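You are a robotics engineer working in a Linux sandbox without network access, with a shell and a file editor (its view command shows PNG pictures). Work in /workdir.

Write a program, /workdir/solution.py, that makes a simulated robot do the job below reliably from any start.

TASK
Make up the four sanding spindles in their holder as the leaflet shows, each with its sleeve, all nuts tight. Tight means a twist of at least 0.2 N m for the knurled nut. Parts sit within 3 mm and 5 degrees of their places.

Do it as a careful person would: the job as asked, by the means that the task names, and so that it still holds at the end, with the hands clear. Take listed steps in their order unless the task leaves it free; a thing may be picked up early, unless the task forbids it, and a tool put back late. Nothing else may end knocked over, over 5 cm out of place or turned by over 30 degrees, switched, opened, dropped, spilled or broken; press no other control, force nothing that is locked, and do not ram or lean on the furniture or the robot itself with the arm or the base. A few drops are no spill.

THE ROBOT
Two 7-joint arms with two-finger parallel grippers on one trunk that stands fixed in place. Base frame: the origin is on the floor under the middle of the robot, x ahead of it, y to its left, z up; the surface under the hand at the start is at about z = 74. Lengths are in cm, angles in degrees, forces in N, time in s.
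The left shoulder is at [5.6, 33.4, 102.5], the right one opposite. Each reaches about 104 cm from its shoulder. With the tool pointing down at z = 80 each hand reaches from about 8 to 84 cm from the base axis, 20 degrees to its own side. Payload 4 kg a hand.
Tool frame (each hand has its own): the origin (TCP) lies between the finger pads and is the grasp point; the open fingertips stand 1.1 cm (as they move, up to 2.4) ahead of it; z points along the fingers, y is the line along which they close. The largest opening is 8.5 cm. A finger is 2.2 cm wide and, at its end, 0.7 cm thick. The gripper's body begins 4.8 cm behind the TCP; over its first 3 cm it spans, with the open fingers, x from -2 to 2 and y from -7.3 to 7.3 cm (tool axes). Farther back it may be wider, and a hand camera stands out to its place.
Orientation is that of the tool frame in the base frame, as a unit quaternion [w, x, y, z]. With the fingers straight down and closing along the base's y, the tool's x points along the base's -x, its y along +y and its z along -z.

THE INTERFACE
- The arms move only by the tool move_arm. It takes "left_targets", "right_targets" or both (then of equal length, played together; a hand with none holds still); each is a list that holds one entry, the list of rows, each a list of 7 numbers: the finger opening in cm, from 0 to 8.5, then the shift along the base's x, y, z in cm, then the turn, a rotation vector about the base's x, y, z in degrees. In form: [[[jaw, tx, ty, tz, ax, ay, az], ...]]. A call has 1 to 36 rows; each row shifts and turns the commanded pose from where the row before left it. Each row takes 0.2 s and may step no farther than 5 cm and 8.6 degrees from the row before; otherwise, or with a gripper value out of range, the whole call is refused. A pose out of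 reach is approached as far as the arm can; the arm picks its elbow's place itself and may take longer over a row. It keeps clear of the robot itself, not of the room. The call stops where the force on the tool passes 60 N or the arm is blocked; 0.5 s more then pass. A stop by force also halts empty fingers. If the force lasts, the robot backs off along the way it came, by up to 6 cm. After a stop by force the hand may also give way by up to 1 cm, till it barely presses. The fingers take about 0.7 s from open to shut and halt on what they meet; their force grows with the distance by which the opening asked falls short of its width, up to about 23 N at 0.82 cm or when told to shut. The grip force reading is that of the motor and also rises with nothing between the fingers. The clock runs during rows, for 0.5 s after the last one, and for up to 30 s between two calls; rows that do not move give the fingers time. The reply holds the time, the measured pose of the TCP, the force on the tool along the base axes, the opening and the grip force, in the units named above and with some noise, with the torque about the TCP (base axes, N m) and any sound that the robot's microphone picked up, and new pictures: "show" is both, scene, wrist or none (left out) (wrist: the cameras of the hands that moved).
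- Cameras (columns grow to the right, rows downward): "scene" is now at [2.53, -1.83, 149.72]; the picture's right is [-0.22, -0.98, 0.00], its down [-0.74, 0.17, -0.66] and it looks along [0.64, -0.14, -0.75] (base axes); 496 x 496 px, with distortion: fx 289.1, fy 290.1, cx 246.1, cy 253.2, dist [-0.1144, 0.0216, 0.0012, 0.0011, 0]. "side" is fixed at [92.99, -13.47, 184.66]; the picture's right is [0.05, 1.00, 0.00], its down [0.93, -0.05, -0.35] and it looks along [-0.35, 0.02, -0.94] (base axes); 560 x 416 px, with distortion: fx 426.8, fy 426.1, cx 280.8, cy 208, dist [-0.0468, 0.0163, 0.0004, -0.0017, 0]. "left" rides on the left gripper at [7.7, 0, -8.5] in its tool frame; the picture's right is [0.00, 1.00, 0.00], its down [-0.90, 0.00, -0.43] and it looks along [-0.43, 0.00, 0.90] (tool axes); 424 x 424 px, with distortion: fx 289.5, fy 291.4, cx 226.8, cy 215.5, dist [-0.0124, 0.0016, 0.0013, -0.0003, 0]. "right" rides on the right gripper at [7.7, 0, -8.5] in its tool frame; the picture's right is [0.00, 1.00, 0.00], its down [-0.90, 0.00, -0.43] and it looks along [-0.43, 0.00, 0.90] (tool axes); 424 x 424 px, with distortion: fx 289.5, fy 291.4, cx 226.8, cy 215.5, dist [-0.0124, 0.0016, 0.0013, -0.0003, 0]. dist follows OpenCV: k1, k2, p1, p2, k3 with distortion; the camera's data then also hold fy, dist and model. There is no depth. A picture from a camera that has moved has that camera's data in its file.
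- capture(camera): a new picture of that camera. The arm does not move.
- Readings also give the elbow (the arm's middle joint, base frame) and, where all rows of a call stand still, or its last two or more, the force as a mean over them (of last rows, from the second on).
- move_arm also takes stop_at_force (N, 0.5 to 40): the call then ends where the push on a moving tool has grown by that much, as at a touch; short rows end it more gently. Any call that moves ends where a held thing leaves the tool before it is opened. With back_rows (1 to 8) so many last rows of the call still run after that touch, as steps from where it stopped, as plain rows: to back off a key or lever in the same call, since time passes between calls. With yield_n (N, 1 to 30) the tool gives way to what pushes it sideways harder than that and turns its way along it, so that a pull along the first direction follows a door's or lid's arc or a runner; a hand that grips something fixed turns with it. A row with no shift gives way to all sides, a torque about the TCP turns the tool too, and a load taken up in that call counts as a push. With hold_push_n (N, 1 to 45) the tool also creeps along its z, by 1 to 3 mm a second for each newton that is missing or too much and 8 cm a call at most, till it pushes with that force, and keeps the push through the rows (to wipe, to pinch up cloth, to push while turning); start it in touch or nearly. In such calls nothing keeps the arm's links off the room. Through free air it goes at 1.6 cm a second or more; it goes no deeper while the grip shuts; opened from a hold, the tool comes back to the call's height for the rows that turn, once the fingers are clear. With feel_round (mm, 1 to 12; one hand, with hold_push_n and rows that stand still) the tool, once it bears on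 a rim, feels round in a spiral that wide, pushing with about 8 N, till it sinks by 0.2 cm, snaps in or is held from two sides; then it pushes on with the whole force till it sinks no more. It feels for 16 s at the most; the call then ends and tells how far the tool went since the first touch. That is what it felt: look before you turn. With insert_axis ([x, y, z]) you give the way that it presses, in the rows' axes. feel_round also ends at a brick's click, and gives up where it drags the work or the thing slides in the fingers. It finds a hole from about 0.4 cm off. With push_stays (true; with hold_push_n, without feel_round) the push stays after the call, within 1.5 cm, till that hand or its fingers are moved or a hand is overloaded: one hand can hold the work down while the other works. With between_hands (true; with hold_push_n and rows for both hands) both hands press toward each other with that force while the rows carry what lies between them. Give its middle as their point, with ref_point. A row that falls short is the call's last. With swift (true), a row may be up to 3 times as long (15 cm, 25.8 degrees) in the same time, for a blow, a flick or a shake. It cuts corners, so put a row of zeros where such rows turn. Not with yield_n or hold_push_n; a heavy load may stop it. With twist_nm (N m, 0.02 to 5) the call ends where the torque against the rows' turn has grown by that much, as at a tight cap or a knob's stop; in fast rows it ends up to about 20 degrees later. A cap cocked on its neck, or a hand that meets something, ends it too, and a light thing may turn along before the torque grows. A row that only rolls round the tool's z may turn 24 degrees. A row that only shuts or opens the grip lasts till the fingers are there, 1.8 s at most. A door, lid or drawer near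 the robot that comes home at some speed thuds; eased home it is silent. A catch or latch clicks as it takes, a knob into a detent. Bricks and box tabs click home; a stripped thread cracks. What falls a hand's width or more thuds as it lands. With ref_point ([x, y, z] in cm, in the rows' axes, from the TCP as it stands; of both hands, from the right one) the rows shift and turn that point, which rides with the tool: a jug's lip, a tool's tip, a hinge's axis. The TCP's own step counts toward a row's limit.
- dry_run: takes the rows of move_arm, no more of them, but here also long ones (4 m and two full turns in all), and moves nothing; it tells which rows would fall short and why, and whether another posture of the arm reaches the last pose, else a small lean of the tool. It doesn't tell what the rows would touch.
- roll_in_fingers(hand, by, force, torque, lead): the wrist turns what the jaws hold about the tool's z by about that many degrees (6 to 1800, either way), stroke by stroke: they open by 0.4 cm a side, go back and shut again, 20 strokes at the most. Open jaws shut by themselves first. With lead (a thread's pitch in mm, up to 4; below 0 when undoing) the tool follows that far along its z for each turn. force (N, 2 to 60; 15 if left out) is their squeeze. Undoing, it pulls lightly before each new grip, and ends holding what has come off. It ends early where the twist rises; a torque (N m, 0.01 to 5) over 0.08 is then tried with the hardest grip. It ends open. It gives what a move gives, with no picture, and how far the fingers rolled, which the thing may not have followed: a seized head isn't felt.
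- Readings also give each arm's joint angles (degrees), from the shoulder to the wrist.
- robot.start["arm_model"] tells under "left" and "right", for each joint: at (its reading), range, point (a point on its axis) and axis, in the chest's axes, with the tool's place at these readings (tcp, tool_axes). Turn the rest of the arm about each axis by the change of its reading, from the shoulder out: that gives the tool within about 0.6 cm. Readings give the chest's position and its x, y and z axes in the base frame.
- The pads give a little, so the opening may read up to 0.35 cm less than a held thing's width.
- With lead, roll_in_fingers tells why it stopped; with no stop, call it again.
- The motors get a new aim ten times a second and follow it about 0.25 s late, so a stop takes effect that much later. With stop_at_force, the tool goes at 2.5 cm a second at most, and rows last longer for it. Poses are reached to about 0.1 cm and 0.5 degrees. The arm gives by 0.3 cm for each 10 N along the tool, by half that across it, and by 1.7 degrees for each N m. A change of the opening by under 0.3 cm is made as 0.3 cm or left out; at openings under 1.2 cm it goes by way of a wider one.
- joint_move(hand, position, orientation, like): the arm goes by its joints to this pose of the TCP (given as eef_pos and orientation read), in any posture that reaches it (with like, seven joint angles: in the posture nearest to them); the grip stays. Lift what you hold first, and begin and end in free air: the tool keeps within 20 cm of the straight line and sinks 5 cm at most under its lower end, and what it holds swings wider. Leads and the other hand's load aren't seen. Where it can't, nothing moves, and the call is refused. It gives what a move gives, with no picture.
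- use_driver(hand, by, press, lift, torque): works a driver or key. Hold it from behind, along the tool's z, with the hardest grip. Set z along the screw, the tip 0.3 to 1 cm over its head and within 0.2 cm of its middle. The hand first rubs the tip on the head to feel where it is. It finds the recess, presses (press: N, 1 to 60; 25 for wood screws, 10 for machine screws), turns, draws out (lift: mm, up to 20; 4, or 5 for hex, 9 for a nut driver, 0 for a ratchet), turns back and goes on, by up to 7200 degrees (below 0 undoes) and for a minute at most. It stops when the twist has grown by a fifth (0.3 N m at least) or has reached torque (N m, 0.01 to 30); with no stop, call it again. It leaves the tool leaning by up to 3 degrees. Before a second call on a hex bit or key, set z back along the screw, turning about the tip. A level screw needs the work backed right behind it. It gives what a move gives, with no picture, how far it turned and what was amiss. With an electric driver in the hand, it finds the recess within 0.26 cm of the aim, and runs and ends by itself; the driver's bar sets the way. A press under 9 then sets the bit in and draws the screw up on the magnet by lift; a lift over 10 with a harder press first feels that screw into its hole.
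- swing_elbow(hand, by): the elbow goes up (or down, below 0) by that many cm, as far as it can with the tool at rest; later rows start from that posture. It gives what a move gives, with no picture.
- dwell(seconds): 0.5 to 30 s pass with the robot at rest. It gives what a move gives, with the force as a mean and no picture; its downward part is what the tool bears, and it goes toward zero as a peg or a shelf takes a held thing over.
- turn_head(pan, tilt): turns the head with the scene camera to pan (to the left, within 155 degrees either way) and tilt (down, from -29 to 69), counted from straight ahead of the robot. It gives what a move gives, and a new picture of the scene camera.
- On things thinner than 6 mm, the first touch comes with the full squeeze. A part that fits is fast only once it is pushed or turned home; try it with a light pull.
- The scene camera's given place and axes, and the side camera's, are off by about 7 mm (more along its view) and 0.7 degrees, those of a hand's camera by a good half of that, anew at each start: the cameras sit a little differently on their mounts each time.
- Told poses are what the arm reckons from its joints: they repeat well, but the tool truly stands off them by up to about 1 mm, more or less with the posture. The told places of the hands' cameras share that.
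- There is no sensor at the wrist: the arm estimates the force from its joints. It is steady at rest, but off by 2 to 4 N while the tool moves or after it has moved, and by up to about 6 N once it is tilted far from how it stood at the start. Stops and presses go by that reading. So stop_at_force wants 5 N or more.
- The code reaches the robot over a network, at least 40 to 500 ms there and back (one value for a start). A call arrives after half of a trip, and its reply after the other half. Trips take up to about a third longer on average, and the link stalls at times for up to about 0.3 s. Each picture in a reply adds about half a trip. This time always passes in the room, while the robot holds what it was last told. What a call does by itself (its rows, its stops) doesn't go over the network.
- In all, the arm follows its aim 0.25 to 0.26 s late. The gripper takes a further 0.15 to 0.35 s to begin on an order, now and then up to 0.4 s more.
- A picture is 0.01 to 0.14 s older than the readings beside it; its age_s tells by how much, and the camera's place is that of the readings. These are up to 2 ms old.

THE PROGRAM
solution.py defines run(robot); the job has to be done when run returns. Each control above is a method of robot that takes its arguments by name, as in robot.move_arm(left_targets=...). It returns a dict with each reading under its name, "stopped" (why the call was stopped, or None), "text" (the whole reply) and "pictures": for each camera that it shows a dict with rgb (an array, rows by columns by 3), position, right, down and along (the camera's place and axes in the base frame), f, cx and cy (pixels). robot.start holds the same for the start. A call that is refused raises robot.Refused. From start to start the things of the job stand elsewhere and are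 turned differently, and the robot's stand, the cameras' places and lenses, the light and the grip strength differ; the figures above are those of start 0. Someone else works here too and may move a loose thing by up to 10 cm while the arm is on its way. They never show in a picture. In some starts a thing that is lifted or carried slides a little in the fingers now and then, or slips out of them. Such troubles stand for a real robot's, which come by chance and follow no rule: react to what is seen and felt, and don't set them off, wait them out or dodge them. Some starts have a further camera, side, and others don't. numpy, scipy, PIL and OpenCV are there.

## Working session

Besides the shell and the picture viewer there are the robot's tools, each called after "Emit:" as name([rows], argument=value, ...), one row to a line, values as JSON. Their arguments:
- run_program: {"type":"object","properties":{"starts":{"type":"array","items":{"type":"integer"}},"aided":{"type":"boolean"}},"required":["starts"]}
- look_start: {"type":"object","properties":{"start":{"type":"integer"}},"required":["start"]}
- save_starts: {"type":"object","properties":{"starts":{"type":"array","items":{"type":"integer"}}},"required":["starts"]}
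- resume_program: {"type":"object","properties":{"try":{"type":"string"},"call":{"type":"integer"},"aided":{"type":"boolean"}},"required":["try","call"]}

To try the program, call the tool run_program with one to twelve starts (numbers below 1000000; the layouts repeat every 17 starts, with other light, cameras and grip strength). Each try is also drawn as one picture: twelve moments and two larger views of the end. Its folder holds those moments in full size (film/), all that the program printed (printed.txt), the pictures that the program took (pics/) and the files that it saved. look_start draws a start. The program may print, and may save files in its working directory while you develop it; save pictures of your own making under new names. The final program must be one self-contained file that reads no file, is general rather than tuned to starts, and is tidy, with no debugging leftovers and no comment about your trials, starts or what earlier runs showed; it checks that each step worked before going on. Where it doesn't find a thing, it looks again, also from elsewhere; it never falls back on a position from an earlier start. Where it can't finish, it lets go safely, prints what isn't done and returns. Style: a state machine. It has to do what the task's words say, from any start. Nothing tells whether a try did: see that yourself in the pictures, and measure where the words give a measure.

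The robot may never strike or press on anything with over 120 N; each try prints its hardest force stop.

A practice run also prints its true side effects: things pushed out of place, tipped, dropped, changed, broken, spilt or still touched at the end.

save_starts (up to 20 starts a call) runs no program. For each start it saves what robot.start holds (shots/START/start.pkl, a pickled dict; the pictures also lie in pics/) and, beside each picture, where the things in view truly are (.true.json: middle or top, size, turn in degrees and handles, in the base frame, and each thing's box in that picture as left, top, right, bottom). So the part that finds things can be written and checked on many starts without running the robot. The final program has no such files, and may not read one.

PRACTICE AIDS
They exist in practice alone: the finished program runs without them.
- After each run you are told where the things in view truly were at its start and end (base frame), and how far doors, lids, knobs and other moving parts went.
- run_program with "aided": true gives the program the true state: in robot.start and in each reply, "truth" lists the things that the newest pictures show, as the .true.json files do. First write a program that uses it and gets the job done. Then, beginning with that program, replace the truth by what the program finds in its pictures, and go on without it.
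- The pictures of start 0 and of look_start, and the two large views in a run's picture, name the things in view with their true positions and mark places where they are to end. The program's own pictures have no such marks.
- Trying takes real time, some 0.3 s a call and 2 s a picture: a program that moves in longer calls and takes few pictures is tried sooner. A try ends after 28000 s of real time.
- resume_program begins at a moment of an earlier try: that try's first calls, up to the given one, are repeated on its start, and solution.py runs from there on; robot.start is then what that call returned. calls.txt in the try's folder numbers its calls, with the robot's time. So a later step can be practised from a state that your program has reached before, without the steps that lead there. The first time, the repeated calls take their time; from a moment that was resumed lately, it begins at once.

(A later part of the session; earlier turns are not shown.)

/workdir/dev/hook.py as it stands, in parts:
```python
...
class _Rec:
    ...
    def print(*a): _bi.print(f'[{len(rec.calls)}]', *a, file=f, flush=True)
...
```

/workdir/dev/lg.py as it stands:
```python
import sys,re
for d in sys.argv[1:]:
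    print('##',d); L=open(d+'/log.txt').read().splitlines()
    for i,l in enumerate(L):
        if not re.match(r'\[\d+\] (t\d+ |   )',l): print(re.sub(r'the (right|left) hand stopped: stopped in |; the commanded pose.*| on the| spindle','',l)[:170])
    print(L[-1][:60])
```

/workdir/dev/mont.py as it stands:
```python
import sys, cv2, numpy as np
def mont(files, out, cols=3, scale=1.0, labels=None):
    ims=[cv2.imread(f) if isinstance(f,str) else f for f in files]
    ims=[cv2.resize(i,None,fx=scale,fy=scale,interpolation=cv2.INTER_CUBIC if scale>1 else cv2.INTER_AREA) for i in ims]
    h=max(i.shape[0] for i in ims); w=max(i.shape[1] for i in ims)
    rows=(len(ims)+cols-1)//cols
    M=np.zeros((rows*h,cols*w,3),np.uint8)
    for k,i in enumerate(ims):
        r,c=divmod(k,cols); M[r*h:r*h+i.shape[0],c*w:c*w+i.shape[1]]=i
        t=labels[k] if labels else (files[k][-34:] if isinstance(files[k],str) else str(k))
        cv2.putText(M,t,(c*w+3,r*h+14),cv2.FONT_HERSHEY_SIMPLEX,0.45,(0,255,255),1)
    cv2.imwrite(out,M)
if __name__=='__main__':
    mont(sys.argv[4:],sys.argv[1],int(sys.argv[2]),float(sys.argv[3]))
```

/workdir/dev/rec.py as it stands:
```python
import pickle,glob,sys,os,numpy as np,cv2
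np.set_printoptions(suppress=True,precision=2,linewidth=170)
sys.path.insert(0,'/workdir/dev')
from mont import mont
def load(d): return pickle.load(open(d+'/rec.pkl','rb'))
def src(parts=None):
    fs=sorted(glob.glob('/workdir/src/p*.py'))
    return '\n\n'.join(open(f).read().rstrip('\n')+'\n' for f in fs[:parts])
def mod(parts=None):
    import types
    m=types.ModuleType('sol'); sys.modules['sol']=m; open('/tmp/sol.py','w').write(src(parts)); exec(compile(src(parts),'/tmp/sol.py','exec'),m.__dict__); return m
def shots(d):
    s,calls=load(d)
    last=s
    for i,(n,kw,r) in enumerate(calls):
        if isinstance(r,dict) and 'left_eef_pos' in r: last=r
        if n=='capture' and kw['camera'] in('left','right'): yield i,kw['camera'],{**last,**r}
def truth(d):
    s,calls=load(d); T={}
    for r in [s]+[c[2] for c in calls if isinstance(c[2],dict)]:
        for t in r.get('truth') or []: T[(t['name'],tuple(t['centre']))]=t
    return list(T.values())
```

Emit:
run_program(starts=[34,35,36,37,38,42,43,46,47,48,49,50], aided=true)

```text
start 34: the program ran to its end; ended at 1892 s after 742 calls; force stops 0; side effects: none; picture: runs/020_start34/film.png
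truly, at the start (base frame, cm): thin sanding sleeve middle [52.8, -11.8, 76.5], turned 155.0 degrees; small sanding sleeve middle [63.2, -38.7, 76.5], turned -38.0 degrees; small rubber drum middle [55.6, -63.7, 76.5], turned -25.0 degrees; small washer middle [64.1, 24.6, 76.3], turned -92.0 degrees; medium sanding sleeve middle [73.1, -28.2, 76.5], turned 171.0 degrees; medium rubber drum middle [68.9, -62.1, 76.5], turned -45.0 degrees; medium washer middle [63.9, 18.8, 76.3], turned -92.0 degrees; large sanding sleeve middle [48.2, -26.0, 76.5], turned -55.0 degrees; large rubber drum middle [73.1, -36.5, 76.5], turned -57.0 degrees; large washer middle [64.3, 30.9, 76.3], turned -92.0 degrees; knurled nut middle [72.0, -20.8, 74.7], turned -12.0 degrees; knurled nut middle [78.3, 15.3, 74.7], turned 112.0 degrees; knurled nut middle [52.6, 29.6, 74.7], turned 155.0 degrees; knurled nut middle [44.9, 3.3, 74.7], turned 26.0 degrees; washer stand middle [64.0, 22.4, 75.4], turned -92.0 degrees
truly, at the end (base frame, cm): thin sanding sleeve middle [62.8, -2.0, 79.7], turned -151.0 degrees; small sanding sleeve middle [62.8, -9.0, 79.7], turned 42.0 degrees; small rubber drum middle [62.8, -9.0, 79.7], turned 78.0 degrees; small washer middle [62.8, -8.9, 82.3], turned -49.0 degrees; medium sanding sleeve middle [62.8, -17.0, 79.7], turned -106.0 degrees; medium rubber drum middle [62.8, -17.0, 79.7], turned 50.0 degrees; medium washer middle [62.8, -16.9, 82.3], turned -75.0 degrees; large sanding sleeve middle [62.8, -25.9, 79.7], turned 10.0 degrees; large rubber drum middle [62.8, -25.8, 79.7], turned 10.0 degrees; large washer middle [62.8, -25.7, 82.3], turned -74.0 degrees; knurled nut middle [62.8, -9.0, 83.2], turned 69.0 degrees; knurled nut middle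 [62.8, -25.8, 83.2], turned 97.0 degrees; knurled nut middle [62.8, -17.0, 83.2], turned 143.0 degrees; knurled nut middle [62.8, -2.0, 82.9], turned -3.0 degrees; washer stand middle [64.0, 22.3, 75.4], turned -92.0 degrees

start 35: the program ran to its end; ended at 1618 s after 786 calls; force stops 0; side effects: none; picture: runs/020_start35/film.png
truly, at the start (base frame, cm): thin sanding sleeve middle [53.6, 11.1, 76.5], turned -68.0 degrees; small sanding sleeve middle [76.4, -41.5, 76.5], turned 86.0 degrees; small rubber drum middle [69.5, -45.4, 76.5], turned -106.0 degrees; small washer middle [70.1, 16.4, 76.3], turned -98.0 degrees; medium sanding sleeve middle [56.9, -25.4, 76.5], turned 158.0 degrees; medium rubber drum middle [78.2, -29.9, 76.5], turned 169.0 degrees; medium washer middle [69.3, 10.7, 76.3], turned -98.0 degrees; large sanding sleeve middle [67.3, -56.5, 76.5], turned 113.0 degrees; large rubber drum middle [84.3, -65.7, 76.5], turned -112.0 degrees; large washer middle [71.0, 22.7, 76.3], turned -98.0 degrees; knurled nut middle [76.1, -6.4, 74.7], turned 69.0 degrees; knurled nut middle [74.6, -23.6, 74.7], turned 52.0 degrees; knurled nut middle [46.9, 5.5, 74.7], turned 125.0 degrees; knurled nut middle [86.1, 9.2, 74.7], turned -105.0 degrees
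truly, at the end (base frame, cm): thin sanding sleeve middle [67.8, -7.0, 79.7], turned -23.0 degrees; small sanding sleeve middle [67.8, -14.1, 79.7], turned 156.0 degrees; small rubber drum middle [67.8, -14.0, 79.7], turned -23.0 degrees; small washer middle [39.2, -27.2, 74.1], turned 29.0 degrees; medium sanding sleeve middle [67.8, -22.0, 79.7], turned -173.0 degrees; medium rubber drum middle [67.8, -22.0, 79.7], turned -111.0 degrees; medium washer middle [67.8, -21.9, 82.3], turned -56.0 degrees; large sanding sleeve middle [67.8, -30.8, 79.7], turned -150.0 degrees; large rubber drum middle [67.8, -30.8, 79.7], turned 58.0 degrees; large washer middle [67.8, -30.7, 82.3], turned -66.0 degrees; knurled nut middle [76.1, -6.4, 74.7], turned 69.0 degrees; knurled nut middle [74.6, -23.6, 74.7], turned 52.0 degrees; knurled nut middle [67.8, -7.0, 82.9], turned 85.0 degrees; knurled nut middle [67.8, -22.0, 83.2], turned -122.0 degrees; washer stand middle [69.7, 14.3, 75.4], turned -98.0 degrees

start 36: the program ran to its end; ended at 1942 s after 754 calls; force stops 0; side effects: none; picture: runs/020_start36/film.png
truly, at the start (base frame, cm): thin sanding sleeve middle [63.2, 16.5, 76.5], turned 164.0 degrees; small sanding sleeve middle [72.0, -60.8, 76.5], turned 137.0 degrees; small rubber drum middle [61.3, -55.9, 76.5], turned -83.0 degrees; small washer middle [52.4, 21.2, 76.3], turned -98.0 degrees; medium sanding sleeve middle [34.2, -28.5, 76.5], turned 112.0 degrees; medium rubber drum middle [50.4, -61.0, 76.5], turned 3.0 degrees; medium washer middle [51.6, 15.4, 76.3], turned -98.0 degrees; large sanding sleeve middle [44.5, -19.9, 76.5], turned -70.0 degrees; large rubber drum middle [57.3, -40.5, 76.5], turned 19.0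 degrees; large washer middle [53.3, 27.4, 76.3], turned -98.0 degrees; knurled nut middle [32.2, -7.1, 74.7], turned -83.0 degrees; knurled nut middle [59.2, -0.2, 74.7], turned 133.0 degrees; knurled nut middle [64.6, -1.2, 74.7], turned 114.0 degrees; knurled nut middle [33.0, 12.8, 74.7], turned 23.0 degrees; washer stand middle [52.1, 19.0, 75.4], turned -98.0 degrees; leaflet middle [80.2, -23.9, 87.3], turned -96.0 degrees
truly, at the end (base frame, cm): thin sanding sleeve middle [52.8, -7.0, 79.7], turned 178.0 degrees; small sanding sleeve middle [52.8, -14.0, 79.7], turned -130.0 degrees; small rubber drum middle [52.8, -14.0, 79.7], turned 10.0 degrees; small washer middle [52.8, -14.0, 82.3], turned -55.0 degrees; medium sanding sleeve middle [52.8, -22.0, 79.7], turned -177.0 degrees; medium rubber drum middle [52.8, -22.0, 79.7], turned 110.0 degrees; medium washer middle [52.8, -21.9, 82.3], turned -67.0 degrees; large sanding sleeve middle [52.8, -30.8, 79.7], turned -4.0 degrees; large rubber drum middle [52.8, -30.8, 79.7], turned 62.0 degrees; large washer middle [52.8, -30.7, 82.3], turned -64.0 degrees; knurled nut middle [52.8, -7.0, 82.9], turned -180.0 degrees; knurled nut middle [52.8, -22.0, 83.2], turned 131.0 degrees; knurled nut middle [52.8, -14.0, 83.2], turned 128.0 degrees; knurled nut middle [52.8, -30.8, 83.2], turned 88.0 degrees; washer stand middle [52.1, 19.0, 75.4], turned -98.0 degrees

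start 37: the program ran to its end; ended at 1889 s after 770 calls; force stops 0; side effects: none; picture: runs/020_start37/film.png
truly, at the start (base frame, cm): thin sanding sleeve middle [28.6, 18.7, 76.5], turned 29.0 degrees; small sanding sleeve middle [67.4, -50.8, 76.5], turned -107.0 degrees; small rubber drum middle [38.4, -53.9, 76.5], turned -61.0 degrees; small washer middle [53.9, 13.8, 76.3], turned -93.0 degrees; medium sanding sleeve middle [30.3, -26.8, 76.5], turned -12.0 degrees; medium rubber drum middle [37.7, -19.7, 76.5], turned 78.0 degrees; medium washer middle [53.6, 8.0, 76.3], turned -93.0 degrees; large sanding sleeve middle [67.3, -27.3, 76.5], turned 92.0 degrees; large rubber drum middle [51.3, -47.9, 76.5], turned -85.0 degrees; large washer middle [54.1, 20.1, 76.3], turned -93.0 degrees; knurled nut middle [61.5, 29.9, 74.7], turned 26.0 degrees; knurled nut middle [69.5, -2.8, 74.7], turned -55.0 degrees; knurled nut middle [63.0, -18.5, 74.7], turned -73.0 degrees; knurled nut middle [65.8, 17.9, 74.7], turned 161.0 degrees; washer stand middle [53.8, 11.6, 75.4], turned -93.0 degrees
truly, at the end (base frame, cm): thin sanding sleeve middle [52.8, -12.0, 79.7], turned 144.0 degrees; small sanding sleeve middle [52.8, -19.0, 79.7], turned 4.0 degrees; small rubber drum middle [52.8, -19.0, 79.7], turned 43.0 degrees; small washer middle [52.8, -18.9, 82.3], turned -54.0 degrees; medium sanding sleeve middle [52.8, -27.0, 79.7], turned 53.0 degrees; medium rubber drum middle [52.8, -27.0, 79.7], turned 136.0 degrees; medium washer middle [52.8, -26.9, 82.3], turned -60.0 degrees; large sanding sleeve middle [52.8, -35.8, 79.7], turned 142.0 degrees; large rubber drum middle [52.8, -35.8, 79.7], turned 9.0 degrees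; large washer middle [52.8, -35.7, 82.3], turned -66.0 degrees; knurled nut middle [58.1, 19.8, 75.4], turned 88.0 degrees; knurled nut middle [52.8, -27.0, 83.2], turned -52.0 degrees; knurled nut middle [52.8, -12.0, 82.9], turned -136.0 degrees; knurled nut middle [52.8, -19.0, 83.2], turned 165.0 degrees; washer stand middle [53.8, 11.7, 75.4], turned -92.0 degrees

start 38: the program ran to its end; ended at 1938 s after 713 calls; force stops 0; side effects: none; picture: runs/020_start38/film.png
truly, at the start (base frame, cm): thin sanding sleeve middle [48.2, 0.6, 76.5], turned -34.0 degrees; small sanding sleeve middle [70.7, -49.3, 76.5], turned 69.0 degrees; small rubber drum middle [80.5, -59.2, 76.5], turned 99.0 degrees; small washer middle [61.3, 15.7, 76.3], turned -113.0 degrees; medium sanding sleeve middle [69.2, -28.3, 76.5], turned -70.0 degrees; medium rubber drum middle [50.7, -44.2, 76.5], turned 51.0 degrees; medium washer middle [59.0, 10.3, 76.3], turned -113.0 degrees; large sanding sleeve middle [49.0, -30.2, 76.5], turned 150.0 degrees; large rubber drum middle [39.5, -45.8, 76.5], turned -6.0 degrees; large washer middle [63.7, 21.5, 76.3], turned -113.0 degrees; knurled nut middle [51.6, -11.4, 74.7], turned 47.0 degrees; knurled nut middle [46.2, -14.7, 74.7], turned 98.0 degrees; knurled nut middle [71.4, 23.7, 74.7], turned 74.0 degrees; knurled nut middle [70.5, 10.6, 74.7], turned -86.0 degrees; leaflet middle [87.3, -24.5, 87.3], turned -98.0 degrees; washer stand middle [60.4, 13.7, 75.4], turned -113.0 degrees
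truly, at the end (base frame, cm): thin sanding sleeve middle [62.8, -12.0, 79.7], turned 1.0 degrees; small sanding sleeve middle [62.8, -19.0, 79.7], turned 178.0 degrees; small rubber drum middle [62.8, -19.0, 79.7], turned -174.0 degrees; small washer middle [62.8, -19.0, 82.3], turned -47.0 degrees; medium sanding sleeve middle [62.8, -27.0, 79.7], turned 20.0 degrees; medium rubber drum middle [62.8, -27.0, 79.7], turned 138.0 degrees; medium washer middle [62.8, -26.9, 82.3], turned -75.0 degrees; large sanding sleeve middle [62.8, -35.8, 79.7], turned -140.0 degrees; large rubber drum middle [62.8, -35.8, 79.7], turned 88.0 degrees; large washer middle [62.8, -35.7, 82.3], turned -82.0 degrees; knurled nut middle [62.8, -12.0, 82.9], turned -27.0 degrees; knurled nut middle [62.8, -19.0, 83.2], turned 108.0 degrees; knurled nut middle [62.8, -27.0, 83.2], turned 63.0 degrees; knurled nut middle [62.8, -35.8, 83.2], turned -103.0 degrees; washer stand middle [60.3, 13.6, 75.4], turned -113.0 degrees

start 42: the program ran to its end; ended at 1896 s after 704 calls; force stops 0; side effects: none; picture: runs/020_start42/film.png
truly, at the start (base frame, cm): thin sanding sleeve middle [56.1, -1.5, 76.5], turned 122.0 degrees; small sanding sleeve middle [76.5, -60.2, 76.5], turned 130.0 degrees; small rubber drum middle [73.7, -21.4, 76.5], turned 14.0 degrees; small washer middle [74.5, 9.3, 76.3], turned -98.0 degrees; medium sanding sleeve middle [38.1, -53.8, 76.5], turned 33.0 degrees; medium rubber drum middle [62.2, -48.0, 76.5], turned -38.0 degrees; medium washer middle [73.8, 3.6, 76.3], turned -98.0 degrees; large sanding sleeve middle [72.7, -35.1, 76.5], turned 81.0 degrees; large rubber drum middle [67.5, -72.3, 76.5], turned 89.0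 degrees; large washer middle [75.4, 15.6, 76.3], turned -98.0 degrees; knurled nut middle [47.4, -21.9, 74.7], turned -107.0 degrees; knurled nut middle [43.7, -13.2, 74.7], turned -39.0 degrees; knurled nut middle [57.4, 20.1, 74.7], turned -83.0 degrees; knurled nut middle [52.5, -11.9, 74.7], turned -91.0 degrees
truly, at the end (base frame, cm): thin sanding sleeve middle [62.8, -12.0, 79.7], turned 164.0 degrees; small sanding sleeve middle [62.8, -19.0, 79.7], turned -140.0 degrees; small rubber drum middle [62.8, -19.0, 79.7], turned 72.0 degrees; small washer middle [62.8, -18.9, 82.3], turned -49.0 degrees; medium sanding sleeve middle [62.8, -27.0, 79.7], turned 140.0 degrees; medium rubber drum middle [62.8, -27.0, 79.7], turned 51.0 degrees; medium washer middle [62.8, -26.9, 82.3], turned -58.0 degrees; large sanding sleeve middle [62.8, -35.8, 79.7], turned 158.0 degrees; large rubber drum middle [62.8, -35.8, 79.7], turned 180.0 degrees; large washer middle [62.8, -35.7, 82.3], turned -61.0 degrees; knurled nut middle [62.8, -19.0, 83.2], turned -83.0 degrees; knurled nut middle [62.8, -12.0, 83.0], turned -13.0 degrees; knurled nut middle [62.8, -35.8, 83.2], turned -87.0 degrees; knurled nut middle [62.8, -27.0, 83.2], turned -78.0 degrees

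start 43: the program ran to its end; ended at 1843 s after 700 calls; force stops 0; side effects: none; picture: runs/020_start43/film.png
truly, at the start (base frame, cm): thin sanding sleeve middle [76.2, 0.6, 76.5], turned 128.0 degrees; small sanding sleeve middle [36.9, -67.8, 76.5], turned 74.0 degrees; small rubber drum middle [67.1, -48.3, 76.5], turned 144.0 degrees; small washer middle [57.4, 7.9, 76.3], turned -112.0 degrees; medium sanding sleeve middle [75.4, -63.5, 76.5], turned 162.0 degrees; medium rubber drum middle [51.9, -57.9, 76.5], turned -42.0 degrees; medium washer middle [55.3, 2.5, 76.3], turned -112.0 degrees; large sanding sleeve middle [50.8, -41.6, 76.5], turned 9.0 degrees; large rubber drum middle [42.3, -23.6, 76.5], turned 60.0 degrees; large washer middle [59.8, 13.7, 76.3], turned -112.0 degrees; knurled nut middle [72.0, 13.7, 74.7], turned 110.0 degrees; knurled nut middle [43.5, -2.6, 74.7], turned -115.0 degrees; knurled nut middle [65.9, -17.8, 74.7], turned 4.0 degrees; knurled nut middle [39.0, 11.8, 74.7], turned 111.0 degrees; washer stand middle [56.6, 5.8, 75.4], turned -112.0 degrees; leaflet middle [84.7, -27.5, 87.3], turned -90.0 degrees
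truly, at the end (base frame, cm): thin sanding sleeve middle [57.8, -17.0, 79.7], turned 137.0 degrees; small sanding sleeve middle [57.8, -24.0, 79.7], turned -164.0 degrees; small rubber drum middle [57.8, -24.0, 79.7], turned -128.0 degrees; small washer middle [57.8, -23.9, 82.3], turned -78.0 degrees; medium sanding sleeve middle [57.8, -32.0, 79.7], turned -103.0 degrees; medium rubber drum middle [57.8, -32.0, 79.7], turned 59.0 degrees; medium washer middle [57.8, -32.0, 82.3], turned -75.0 degrees; large sanding sleeve middle [57.8, -40.7, 79.7], turned 89.0 degrees; large rubber drum middle [57.8, -40.7, 79.7], turned 117.0 degrees; large washer middle [57.8, -40.7, 82.3], turned -63.0 degrees; knurled nut middle [57.8, -40.8, 83.2], turned 88.0 degrees; knurled nut middle [57.8, -17.0, 83.0], turned -113.0 degrees; knurled nut middle [57.8, -24.0, 83.2], turned 53.0 degrees; knurled nut middle [57.8, -32.0, 83.2], turned 142.0 degrees; washer stand middle [56.6, 5.8, 75.4], turned -112.0 degrees

start 46: the program ran to its end; ended at 1910 s after 757 calls; force stops 0; side effects: none; picture: runs/020_start46/film.png
truly, at the start (base frame, cm): thin sanding sleeve middle [73.1, 1.4, 76.5], turned -75.0 degrees; small sanding sleeve middle [57.5, -75.0, 76.5], turned -177.0 degrees; small rubber drum middle [69.8, -65.2, 76.5], turned -78.0 degrees; small washer middle [66.0, 10.4, 76.3], turned -89.0 degrees; medium sanding sleeve middle [72.7, -44.6, 76.5], turned 94.0 degrees; medium rubber drum middle [48.6, -46.5, 76.5], turned 134.0 degrees; medium washer middle [66.1, 4.6, 76.3], turned -89.0 degrees; large sanding sleeve middle [73.2, -24.9, 76.5], turned -177.0 degrees; large rubber drum middle [58.3, -58.6, 76.5], turned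 97.0 degrees; large washer middle [65.9, 16.7, 76.3], turned -89.0 degrees; knurled nut middle [60.4, 8.2, 74.7], turned -179.0 degrees; knurled nut middle [74.2, -5.7, 74.7], turned 97.0 degrees; knurled nut middle [38.8, -9.7, 74.7], turned -172.0 degrees; knurled nut middle [52.2, -13.8, 74.7], turned -101.0 degrees; washer stand middle [66.0, 8.2, 75.4], turned -89.0 degrees
truly, at the end (base frame, cm): thin sanding sleeve middle [62.8, -17.0, 79.7], turned -33.0 degrees; small sanding sleeve middle [62.8, -24.0, 79.7], turned -63.0 degrees; small rubber drum middle [62.8, -24.0, 79.7], turned 12.0 degrees; small washer middle [62.8, -23.9, 82.3], turned -45.0 degrees; medium sanding sleeve middle [62.8, -32.0, 79.7], turned -59.0 degrees; medium rubber drum middle [62.8, -32.0, 79.7], turned -134.0 degrees; medium washer middle [62.8, -31.9, 82.3], turned -44.0 degrees; large sanding sleeve middle [62.8, -40.8, 79.7], turned -49.0 degrees; large rubber drum middle [62.8, -40.8, 79.7], turned -162.0 degrees; large washer middle [62.8, -40.7, 82.3], turned -51.0 degrees; knurled nut middle [62.8, -32.0, 83.2], turned 174.0 degrees; knurled nut middle [62.8, -40.8, 83.2], turned 121.0 degrees; knurled nut middle [62.8, -17.0, 82.9], turned 121.0 degrees; knurled nut middle [62.8, -24.0, 83.2], turned -41.0 degrees; washer stand middle [66.2, 8.5, 75.4], turned -89.0 degrees

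start 47: the program ran to its end; ended at 2045 s after 782 calls; force stops 0; side effects: none; picture: runs/020_start47/film.png
truly, at the start (base frame, cm): thin sanding sleeve middle [62.0, -11.2, 76.5], turned 58.0 degrees; small sanding sleeve middle [30.2, -22.8, 76.5], turned -160.0 degrees; small rubber drum middle [70.6, -36.5, 76.5], turned 91.0 degrees; small washer middle [46.0, 17.4, 76.3], turned -97.0 degrees; medium sanding sleeve middle [57.8, -49.5, 76.5], turned -10.0 degrees; medium rubber drum middle [42.8, -47.0, 76.5], turned 3.0 degrees; medium washer middle [45.3, 11.7, 76.3], turned -97.0 degrees; large sanding sleeve middle [67.3, -28.8, 76.5], turned 138.0 degrees; large rubber drum middle [59.0, -66.2, 76.5], turned 104.0 degrees; large washer middle [46.7, 23.7, 76.3], turned -97.0 degrees; knurled nut middle [63.2, 12.7, 74.7], turned -112.0 degrees; knurled nut middle [46.9, -20.7, 74.7], turned 43.0 degrees; knurled nut middle [35.0, 16.8, 74.7], turned 89.0 degrees; knurled nut middle [66.5, 34.1, 74.7], turned 158.0 degrees; washer stand middle [45.8, 15.2, 75.4], turned -97.0 degrees
truly, at the end (base frame, cm): thin sanding sleeve middle [52.8, -2.0, 79.7], turned 111.0 degrees; small sanding sleeve middle [52.8, -9.0, 79.7], turned -91.0 degrees; small rubber drum middle [52.8, -9.0, 79.7], turned 169.0 degrees; small washer middle [52.8, -8.9, 82.3], turned -64.0 degrees; medium sanding sleeve middle [52.8, -17.0, 79.7], turned 83.0 degrees; medium rubber drum middle [52.8, -17.0, 79.7], turned 102.0 degrees; medium washer middle [52.8, -16.9, 82.3], turned -63.0 degrees; large sanding sleeve middle [52.9, -25.8, 79.7], turned -150.0 degrees; large rubber drum middle [52.8, -25.8, 79.7], turned -150.0 degrees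; large washer middle [52.8, -25.8, 82.3], turned -78.0 degrees; knurled nut middle [52.8, -2.0, 83.0], turned -100.0 degrees; knurled nut middle [52.8, -25.8, 83.2], turned -164.0 degrees; knurled nut middle [52.8, -9.0, 83.2], turned 169.0 degrees; knurled nut middle [52.8, -17.0, 83.2], turned -128.0 degrees; washer stand middle [45.8, 15.2, 75.4], turned -97.0 degrees

start 48: the program ran to its end; ended at 1926 s after 766 calls; force stops 0; side effects: none; picture: runs/020_start48/film.png
truly, at the start (base frame, cm): thin sanding sleeve middle [66.4, -9.8, 76.5], turned -59.0 degrees; small sanding sleeve middle [59.9, -42.0, 76.5], turned -17.0 degrees; small rubber drum middle [84.5, -45.3, 76.5], turned -117.0 degrees; small washer middle [65.0, 14.8, 76.3], turned -97.0 degrees; medium sanding sleeve middle [69.3, -28.3, 76.5], turned 151.0 degrees; medium rubber drum middle [48.0, -44.7, 76.5], turned 154.0 degrees; medium washer middle [64.4, 9.0, 76.3], turned -97.0 degrees; large sanding sleeve middle [45.6, -33.7, 76.5], turned 114.0 degrees; large rubber drum middle [34.5, -44.0, 76.5], turned -155.0 degrees; large washer middle [65.8, 21.0, 76.3], turned -97.0 degrees; knurled nut middle [45.1, -20.7, 74.7], turned 121.0 degrees; knurled nut middle [71.1, -18.6, 74.7], turned -114.0 degrees; knurled nut middle [50.1, -5.9, 74.7], turned -96.0 degrees; knurled nut middle [44.9, 19.2, 74.7], turned -107.0 degrees; leaflet middle [85.3, -10.5, 87.3], turned -92.0 degrees; washer stand middle [64.8, 12.6, 75.4], turned -97.0 degrees
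truly, at the end (base frame, cm): thin sanding sleeve middle [57.8, -7.0, 79.7], turned -6.0 degrees; small sanding sleeve middle [57.9, -14.0, 79.7], turned 67.0 degrees; small rubber drum middle [57.8, -14.0, 79.7], turned 43.0 degrees; small washer middle [57.8, -13.9, 82.3], turned -55.0 degrees; medium sanding sleeve middle [57.8, -22.0, 79.7], turned -179.0 degrees; medium rubber drum middle [57.8, -22.0, 79.7], turned -117.0 degrees; medium washer middle [57.8, -21.9, 82.3], turned -69.0 degrees; large sanding sleeve middle [57.8, -30.8, 79.7], turned -146.0 degrees; large rubber drum middle [57.8, -30.8, 79.7], turned -142.0 degrees; large washer middle [57.8, -30.7, 82.3], turned -81.0 degrees; knurled nut middle [57.8, -7.0, 83.0], turned 176.0 degrees; knurled nut middle [57.8, -14.0, 83.2], turned 138.0 degrees; knurled nut middle [57.8, -22.0, 83.2], turned 136.0 degrees; knurled nut middle [57.8, -30.8, 83.2], turned 138.0 degrees; washer stand middle [64.8, 12.6, 75.4], turned -97.0 degrees

start 49: the program ran to its end; ended at 1872 s after 768 calls; force stops 0; side effects: none; picture: runs/020_start49/film.png
truly, at the start (base frame, cm): thin sanding sleeve middle [54.1, 34.3, 76.5], turned -118.0 degrees; small sanding sleeve middle [37.1, -23.8, 76.5], turned -9.0 degrees; small rubber drum middle [44.1, -5.2, 76.5], turned 130.0 degrees; small washer middle [73.2, 28.1, 76.3], turned -120.0 degrees; medium sanding sleeve middle [69.6, -24.1, 76.5], turned -171.0 degrees; medium rubber drum middle [52.4, -28.5, 76.5], turned -30.0 degrees; medium washer middle [70.3, 23.0, 76.3], turned -120.0 degrees; large sanding sleeve middle [73.5, -58.0, 76.5], turned -60.0 degrees; large rubber drum middle [49.4, -43.8, 76.5], turned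 89.0 degrees; large washer middle [76.3, 33.5, 76.3], turned -120.0 degrees; knurled nut middle [47.3, 0.5, 74.7], turned 80.0 degrees; knurled nut middle [50.1, 22.4, 74.7], turned 115.0 degrees; knurled nut middle [58.6, 29.8, 74.7], turned -114.0 degrees; knurled nut middle [34.0, -3.7, 74.7], turned 76.0 degrees
truly, at the end (base frame, cm): thin sanding sleeve middle [57.8, 3.0, 79.7], turned -127.0 degrees; small sanding sleeve middle [57.8, -4.0, 79.7], turned 50.0 degrees; small rubber drum middle [57.8, -4.0, 79.7], turned 165.0 degrees; small washer middle [57.8, -4.0, 82.3], turned -146.0 degrees; medium sanding sleeve middle [57.8, -12.0, 79.7], turned -114.0 degrees; medium rubber drum middle [57.8, -12.0, 79.7], turned 30.0 degrees; medium washer middle [57.8, -11.9, 82.3], turned -101.0 degrees; large sanding sleeve middle [57.8, -20.8, 79.7], turned 19.0 degrees; large rubber drum middle [57.8, -20.8, 79.7], turned -173.0 degrees; large washer middle [57.8, -20.7, 82.3], turned -142.0 degrees; knurled nut middle [57.8, -4.0, 83.2], turned 86.0 degrees; knurled nut middle [57.8, -20.8, 83.2], turned 117.0 degrees; knurled nut middle [57.8, -12.0, 83.2], turned -126.0 degrees; knurled nut middle [57.8, 3.0, 83.0], turned 91.0 degrees; washer stand middle [72.1, 26.2, 75.4], turned -120.0 degrees

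start 50: the program ran to its end; ended at 1814 s after 712 calls; force stops 0; side effects: none; picture: runs/020_start50/film.png
truly, at the start (base frame, cm): thin sanding sleeve middle [60.0, 15.5, 76.5], turned 20.0 degrees; small sanding sleeve middle [70.2, -53.5, 76.5], turned -5.0 degrees; small rubber drum middle [46.1, -66.5, 76.5], turned 170.0 degrees; small washer middle [71.2, 13.6, 76.3], turned -81.0 degrees; medium sanding sleeve middle [79.1, -49.7, 76.5], turned 86.0 degrees; medium rubber drum middle [59.5, -51.4, 76.5], turned -95.0 degrees; medium washer middle [72.1, 7.9, 76.3], turned -81.0 degrees; large sanding sleeve middle [70.2, -42.0, 76.5], turned -18.0 degrees; large rubber drum middle [46.4, -34.1, 76.5], turned 82.0 degrees; large washer middle [70.2, 19.8, 76.3], turned -81.0 degrees; knurled nut middle [51.0, -0.7, 74.7], turned 63.0 degrees; knurled nut middle [56.3, -12.4, 74.7], turned -157.0 degrees; knurled nut middle [51.8, -23.5, 74.7], turned 159.0 degrees; knurled nut middle [73.4, -4.6, 74.7], turned -117.0 degrees; washer stand middle [71.5, 11.4, 75.4], turned -81.0 degrees
truly, at the end (base frame, cm): thin sanding sleeve middle [62.8, -12.0, 79.7], turned 52.0 degrees; small sanding sleeve middle [62.8, -19.0, 79.7], turned 87.0 degrees; small rubber drum middle [62.8, -19.0, 79.7], turned -79.0 degrees; small washer middle [62.8, -18.9, 82.3], turned -45.0 degrees; medium sanding sleeve middle [62.8, -27.0, 79.7], turned 158.0 degrees; medium rubber drum middle [62.8, -27.0, 79.7], turned -6.0 degrees; medium washer middle [62.8, -26.9, 82.3], turned -47.0 degrees; large sanding sleeve middle [62.8, -35.8, 79.7], turned 103.0 degrees; large rubber drum middle [62.8, -35.8, 79.7], turned 157.0 degrees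; large washer middle [62.8, -35.7, 82.3], turned -52.0 degrees; knurled nut middle [62.8, -12.0, 82.9], turned -15.0 degrees; knurled nut middle [62.8, -27.0, 83.2], turned 80.0 degrees; knurled nut middle [62.8, -19.0, 83.2], turned 158.0 degrees; knurled nut middle [62.8, -35.8, 83.2], turned -128.0 degrees
```

```bash
cd /workdir; python3 dev/lg.py runs/020* | cut -c1-230
```

```text
## runs/020_start34
[226] medium sleeve medium: the part is not as it was seen
[417] large washer large: row 5 (right hand): the held thing left the tool
[433] large washer large: row 6 (right hand): the held thing left the tool
[740] All fours are made up; twists felt at the nuts: 0.47, 0.51, 0.47, 0.50 N m.
[742] t1892 finish right [ 33.04 -56.01 102.04] F[2.0, 0.4, 
## runs/020_start35
[103] medium drum medium: row 10 (right hand): the held thing left the tool
[278] medium sleeve medium: row 9 (right hand): the held thing left the tool
[291] medium sleeve medium: row 6 (right hand): the held thing left the tool
[376] small washer small: the part is not as it was seen
[380] small washer small: the part is not as it was seen
[386] small washer small: the part is not as it was seen
[394] small washer small: something is in the fingers' way
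[400] small washer small: something is in the fingers' way
[409] small washer small: the part is not as it was seen
[417] small washer small: something is in the fingers' way
[438] small washer small: row 3 (left hand): the held thing left the tool
[459] small washer small: the fingers shut to 0.00 cm, not part
[769] nut large: something is in the fingers' way
[785] nut large: found no such part within reach
[785] Not done: small washer small; nut small; nut large
[786] t1618 finish right [ 32.96 -55.92 102.04] F[0.3, -1.4,
## runs/020_start36
[753] All fours are made up; twists felt at the nuts: 0.65, 0.62, 0.67, 0.54 N m.
[754] t1941 finish right [ 32.94 -56.   101.92] F[0.3, 1.6, 
## runs/020_start37
[129] large drum large: the part is not as it was seen
[313] medium sleeve medium: the part does not go on
[574] nut small: row 6 (left hand): the held thing left the tool
[769] nut large: found no such part within reach
[769] Not done: nut large
[770] t1889 finish right [ 32.96 -55.93 102.13] F[0.8, 0.4, 
## runs/020_start38
[712] All fours are made up; twists felt at the nuts: 0.71, 0.67, 0.56, 0.52 N m.
[713] t1938 finish right [ 32.94 -55.96 101.97] F[2.4, 0.7, 
## runs/020_start42
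[703] All fours are made up; twists felt at the nuts: 0.71, 0.69, 0.60, 0.56 N m.
[704] t1896 finish right [ 32.88 -56.05 102.07] F[0.1, 0.2, 
## runs/020_start43
[280] large sleeve large: the part does not sit in the fingers as it should
[699] All fours are made up; twists felt at the nuts: 0.40, 0.29, 0.21, 0.42 N m.
[700] t1843 finish right [ 32.96 -55.99 102.09] F[-0.3, -0.2
## runs/020_start46
[69] small drum small: row 7 (right hand): the held thing left the tool
[220] medium sleeve medium: the part is not as it was seen
[224] medium sleeve medium: the part is not as it was seen
[235] medium sleeve medium: the part is not as it was seen
[244] medium sleeve medium: the part is not as it was seen
[396] medium washer medium: row 8 (left hand): the held thing left the tool
[543] nut small: row 5 (right hand): the held thing left the tool
[756] All fours are made up; twists felt at the nuts: 0.40, 0.29, 0.29, 0.31 N m.
[757] t1910 finish right [ 32.99 -55.97 102.03] F[1.1, 1.5, 
## runs/020_start47
[445] nut thin: row 10 (left hand): the held thing left the tool
[781] All fours are made up; twists felt at the nuts: 0.43, 0.30, 0.38, 0.31 N m.
[782] t2045 finish right [ 33.1  -55.95 102.06] F[0.5, 2.2, 
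## runs/020_start48
[625] nut large: row 4 (left hand): the held thing left the tool
[765] All fours are made up; twists felt at the nuts: 0.66, 0.65, 0.53, 0.52 N m.
[766] t1926 finish right [ 33.   -55.97 101.96] F[0.2, -1.2,
## runs/020_start49
[122] large drum large: the part is not as it was seen
[561] nut small: not home yet
[766] All fours are made up; twists felt at the nuts: 0.23, 0.24, 0.33, 0.32 N m.
[768] t1872 finish right [ 32.93 -55.99 101.96] F[0.1, -0.2,
## runs/020_start50
[711] All fours are made up; twists felt at the nuts: 0.58, 0.64, 0.59, 0.54 N m.
[712] t1814 finish right [ 32.98 -56.05 102.1 ] F[-0.1, 0.3,
```

```bash
cd /workdir; sed -n '/===== small washer/,/===== medium washer/p' runs/020_start35/log.txt | cut -c1-190; tail -32 runs/020_start35/log.txt | cut -c1-170; cat dev/pv.py
```

```text
[345] t544 next_step ===== small washer on the small spindle
[345] t544 choose left [70.35 16.36 76.2 ] w145 l0 c3.3
[352] t556 approach left [70.15 16.44 81.46] F[-1.0, 0.7, 0.6]
[358] t562 measure_held [70.01 16.47 76.2 ] d[-0.01  0.    0.  ] tilt 0.0 g-0.09 s0.97 v0.74 o2.32 gf22.7
[358] t562 grasp left [70.04 16.48 78.41] F[-0.3, -0.3, -0.9] foot 2.20
[366]    let go at 0.24 F[0.1, 0.4, 1.0]
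[368] t581 set_down left [ 55.13 -12.03  90.99] F[-0.8, 0.7, -1.2]
[368] t581 choose right [ 55.09 -12.16  74.  ] w165 l0 c0.0
[376] small washer on the small spindle: the part is not as it was seen
[378] t598 recover right [ 55.15 -12.21  91.01] F[1.4, -0.6, -2.3]
[378] t598 choose right [ 58.26 -13.79  74.  ] w65 l0 c0.6
[380] small washer on the small spindle: the part is not as it was seen
[381] t603 recover right [ 58.21 -13.74  90.98] F[-0.9, 0.1, 0.1]
[381] t603 choose right [ 61.41 -15.19  74.  ] w25 l0 c2.5
[386] small washer on the small spindle: the part is not as it was seen
[388] t613 recover right [ 61.41 -15.18  91.04] F[-1.1, -2.6, -2.1]
[388] t613 choose right [ 61.41 -15.18  91.04] F[-1.1, -2.6, -2.1]
[391] t619 search right [ 61.41 -15.19  96.06] F[-0.3, -1.3, -2.2]
[391] t619 choose right [ 61.78 -14.99  76.2 ] w205 l0 c2.8
[394] small washer on the small spindle: something is in the fingers' way
[395] t624 recover right [ 61.72 -14.98  91.03] F[1.2, -2.1, -1.8]
[395] t624 choose right [ 61.72 -14.98  91.03] F[1.2, -2.1, -1.8]
[398] t628 search right [ 61.44 -15.18  96.  ] F[0.8, -1.4, -2.0]
[398] t628 choose right [ 61.7  -15.47  76.2 ] w205 l0 c4.3
[400] small washer on the small spindle: something is in the fingers' way
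[401] t632 recover right [ 61.64 -15.48  90.99] F[0.2, -1.0, 0.3]
[401] t632 choose right [ 61.64 -15.48  90.99] F[0.2, -1.0, 0.3]
[404] t637 search right [ 61.43 -15.23  96.07] F[-0.1, -1.7, -0.8]
[404] t637 choose right [ 61.36 -15.23  74.  ] w25 l0 c4.4
[409] small washer on the small spindle: the part is not as it was seen
[411] t649 recover right [ 61.4  -15.22  91.08] F[0.0, -1.0, -2.3]
[411] t649 choose right [ 61.4  -15.22  91.08] F[0.0, -1.0, -2.3]
[415] t656 search right [ 61.4  -15.21  95.97] F[1.0, -0.6, -3.2]
[415] t656 choose right [ 61.78 -15.01  76.2 ] w205 l0 c6.8
[417] small washer on the small spindle: something is in the fingers' way
[418] t660 recover right [ 61.72 -15.04  91.05] F[-0.1, -0.5, -0.9]
[418] t660 choose right [ 61.72 -15.04  91.05] F[-0.1, -0.5, -0.9]
[421] t664 search right [ 61.48 -15.23  95.91] F[0.1, -1.1, -1.8]
[421] t664 choose left [ 61.71 -15.5   76.2 ] w226 l40 c6.9
[429] t680 approach left [ 60.41 -15.17  79.16] F[-0.9, -1.5, -2.7]
[436] t691 measure_held [ 61.52 -15.27  74.  ] d[0.01 0.03 0.  ] tilt 0.0 g0.01 s0.98 v0.65 o2.28 gf22.4
[436] t691 grasp left [ 60.53 -15.27  76.61] F[0.7, -0.1, -0.6] foot -0.00
[438] small washer on the small spindle: the left hand stopped: stopped in row 3 (left hand): the held thing left the tool; the commanded pose is now the measured one
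[439] t696 recover left [ 59.2  -20.63  90.89] F[-0.4, 0.4, -3.6]
[445] t707 search right [ 59.13 -20.66  96.05] F[0.3, -2.1, -1.2]
[445] t707 choose left [ 39.07 -27.04  74.  ] w175 l10 c3.0
[453] t724 approach left [ 39.12 -27.23  79.32] F[0.2, 0.3, -0.1]
[459] small washer on the small spindle: the fingers shut to 0.00 cm, not on the part
[461] t738 recover left [ 39.25 -27.14  90.72] F[-0.2, 0.5, -2.6]
[461] t738 next_step ===== medium washer on the medium spindle
[746] t1544 search right [ 71.94 -60.12 105.97] F[-1.0, -1.9, -3.7]
[746] t1544 choose right [ 71.94 -60.12 105.97] F[-1.0, -1.9, -3.7]
[748] t1548 search right [ 72.06 -35.98 105.9 ] F[0.6, -1.0, -0.4]
[748] t1548 choose right [ 72.06 -35.98 105.9 ] F[0.6, -1.0, -0.4]
[750] t1551 search right [ 72.06 -11.94 105.95] F[1.2, -1.4, -1.5]
[750] t1551 choose right [ 72.06 -11.94 105.95] F[1.2, -1.4, -1.5]
[755] t1562 search left [ 71.97   6.06 106.1 ] F[-0.9, 0.1, -3.0]
[755] t1562 choose left [ 71.97   6.06 106.1 ] F[-0.9, 0.1, -3.0]
[757] t1565 search left [ 71.96  24.06 106.11] F[0.8, -0.1, -2.2]
[757] t1565 choose left [ 71.96  24.06 106.11] F[0.8, -0.1, -2.2]
[759] t1568 search left [ 57.95  21.95 106.12] F[-0.2, 0.2, -3.0]
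[759] t1568 choose left [ 57.95  21.95 106.12] F[-0.2, 0.2, -3.0]
[761] t1571 search left [ 47.97  22.07 106.11] F[-0.7, -1.2, -2.0]
[761] t1571 choose left [ 47.97  22.07 106.11] F[-0.7, -1.2, -2.0]
[764] t1575 search left [ 47.94   2.06 106.12] F[-0.3, 1.4, -2.5]
[764] t1575 choose right [76.21 -6.58 74.  ] w205 l20 c5.9
[769] nut on the large spindle: something is in the fingers' way
[770] t1586 recover right [76.   -6.47 91.  ] F[0.2, -1.2, -1.7]
[770] t1586 choose right [76.   -6.47 91.  ] F[0.2, -1.2, -1.7]
[775] t1596 search left [ 58.05   2.13 106.06] F[-0.4, 0.4, -2.9]
[775] t1596 choose left [ 58.05   2.13 106.06] F[-0.4, 0.4, -2.9]
[781] t1608 search right [ 58.01 -11.98 106.05] F[-1.2, -1.1, -2.1]
[781] t1608 choose right [ 58.01 -11.98 106.05] F[-1.2, -1.1, -2.1]
[783] t1612 search right [ 58.11 -35.92 106.05] F[-0.7, -1.6, -2.9]
[783] t1612 choose right [ 58.11 -35.92 106.05] F[-0.7, -1.6, -2.9]
[785] t1615 search right [ 58.08 -59.93 106.04] F[0.3, 0.0, -1.5]
[785] t1615 choose right [ 58.08 -59.93 106.04] F[0.3, 0.0, -1.5]
[785] nut on the large spindle: found no such part within reach
[785] t1615 search right [ 58.08 -59.93 106.04] F[0.3, 0.0, -1.5]
[785] t1615 next_step ===== None
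[785] Not done: small washer on the small spindle; nut on the small spindle; nut on the large spindle
[786] t1618 finish right [ 32.96 -55.92 102.04] F[0.3, -1.4, -2.0]
# pv.py cols scale run:call ...  -> montage of the newest capture at or before each call number of the log
from rec import *
C={};ims=[];lab=[]
for a in sys.argv[3:]:
    d,ns=a.split(':'); r,s=d.split('_'); d=f'/workdir/runs/{int(r):03d}_start{s}'
    if d not in C: C[d]=list(shots(d))
    for n in ns.split(','):
        i,h,r=[x for x in C[d] if x[0]<int(n)][-1]; ims.append(np.array(r['pictures'][h]['rgb'])[...,::-1].copy()); lab.append(f'{s}:{i+1} {h[0]}')
mont(ims,'/workdir/dev/m.png',int(sys.argv[1]),float(sys.argv[2]),lab)
```

```bash
cd /workdir; cat > dev/tl.py <<'E'
# tl.py run_start name lo hi : true places of things whose name contains the word, when they change
from rec import *
r,s=sys.argv[1].split('_'); st,calls=load(f'/workdir/runs/{int(r):03d}_start{s}'); last=None
for i,(n,kw,r) in enumerate(calls):
    if not(int(sys.argv[3])<=i+1<=int(sys.argv[4])) or not isinstance(r,dict): continue
    now=[(t['centre'],t['tilt']) for t in r.get('truth') or [] if sys.argv[2] in t['name']]
    if now!=last: print(i+1,n,r.get('t'),now,'L',r.get('left_eef_pos'),'R',r.get('right_eef_pos'))
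    last=now
E
python3 dev/tl.py 20_35 'small washer' 360 465 | cut -c1-170; python3 dev/pv.py 4 0.9 20_35:376,380,386,391,394,409,429,453,764,769
```

```text
360 move_arm 566.4 [([62.7, 2.1, 88.9], 1)] L [62.66, 2.18, 90.95] R [33.02, -55.95, 102.05]
361 move_arm 568.2 [([55.2, -12.1, 88.9], 1)] L [55.18, -12.05, 90.97] R [33.02, -55.95, 102.05]
363 move_arm 570.8 [([55.1, -12.1, 77.2], 1)] L [55.1, -12.07, 79.22] R [33.02, -55.95, 102.05]
364 move_arm 572.2 [([55.1, -12.1, 75.1], 1)] L [55.13, -12.07, 77.2] R [33.02, -55.95, 102.05]
365 move_arm 575.2 [([55.2, -12.2, 74.4], 1)] L [55.16, -12.12, 76.45] R [33.03, -55.95, 102.05]
366 move_arm 577.2 [([55.1, -12.2, 74.4], 1)] L [55.12, -12.14, 76.45] R [33.02, -55.95, 102.05]
367 move_arm 578.6 [([55.2, -12.1, 74.1], 0)] L [55.16, -12.09, 76.43] R [33.02, -55.95, 102.05]
375 move_arm 595.0 [([56.3, -12.7, 74.2], 0)] L [37.94, 24.99, 101.89] R [55.12, -12.22, 79.28]
376 capture None [([59.7, -14.3, 74.2], 1)] L None R None
377 move_arm 596.2 [([61.5, -15.1, 74.1], 0)] L [37.94, 24.99, 101.89] R [55.12, -12.22, 79.33]
435 move_arm 690.7 [([61.5, -15.2, 74.2], 0)] L [60.53, -15.27, 76.61] R [33.05, -55.9, 102.08]
437 move_arm 693.8 [([61.5, -15.1, 88.5], 0)] L [60.57, -15.18, 90.91] R [33.06, -55.9, 102.08]
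438 move_arm 694.8 [([52.2, -23.4, 75.2], 76)] L [59.19, -20.67, 90.87] R [33.06, -55.9, 102.08]
439 move_arm 696.2 [([39.2, -27.1, 74.1], 180)] L [59.2, -20.63, 90.89] R [33.06, -55.9, 102.08]
459 move_arm 733.9 [([39.2, -27.3, 74.1], 180)] L [39.26, -27.21, 76.88] R [33.12, -55.92, 102.08]
460 move_arm 735.7 [([39.2, -27.2, 74.1], 180)] L [39.26, -27.19, 76.87] R [33.13, -55.92, 102.08]
```

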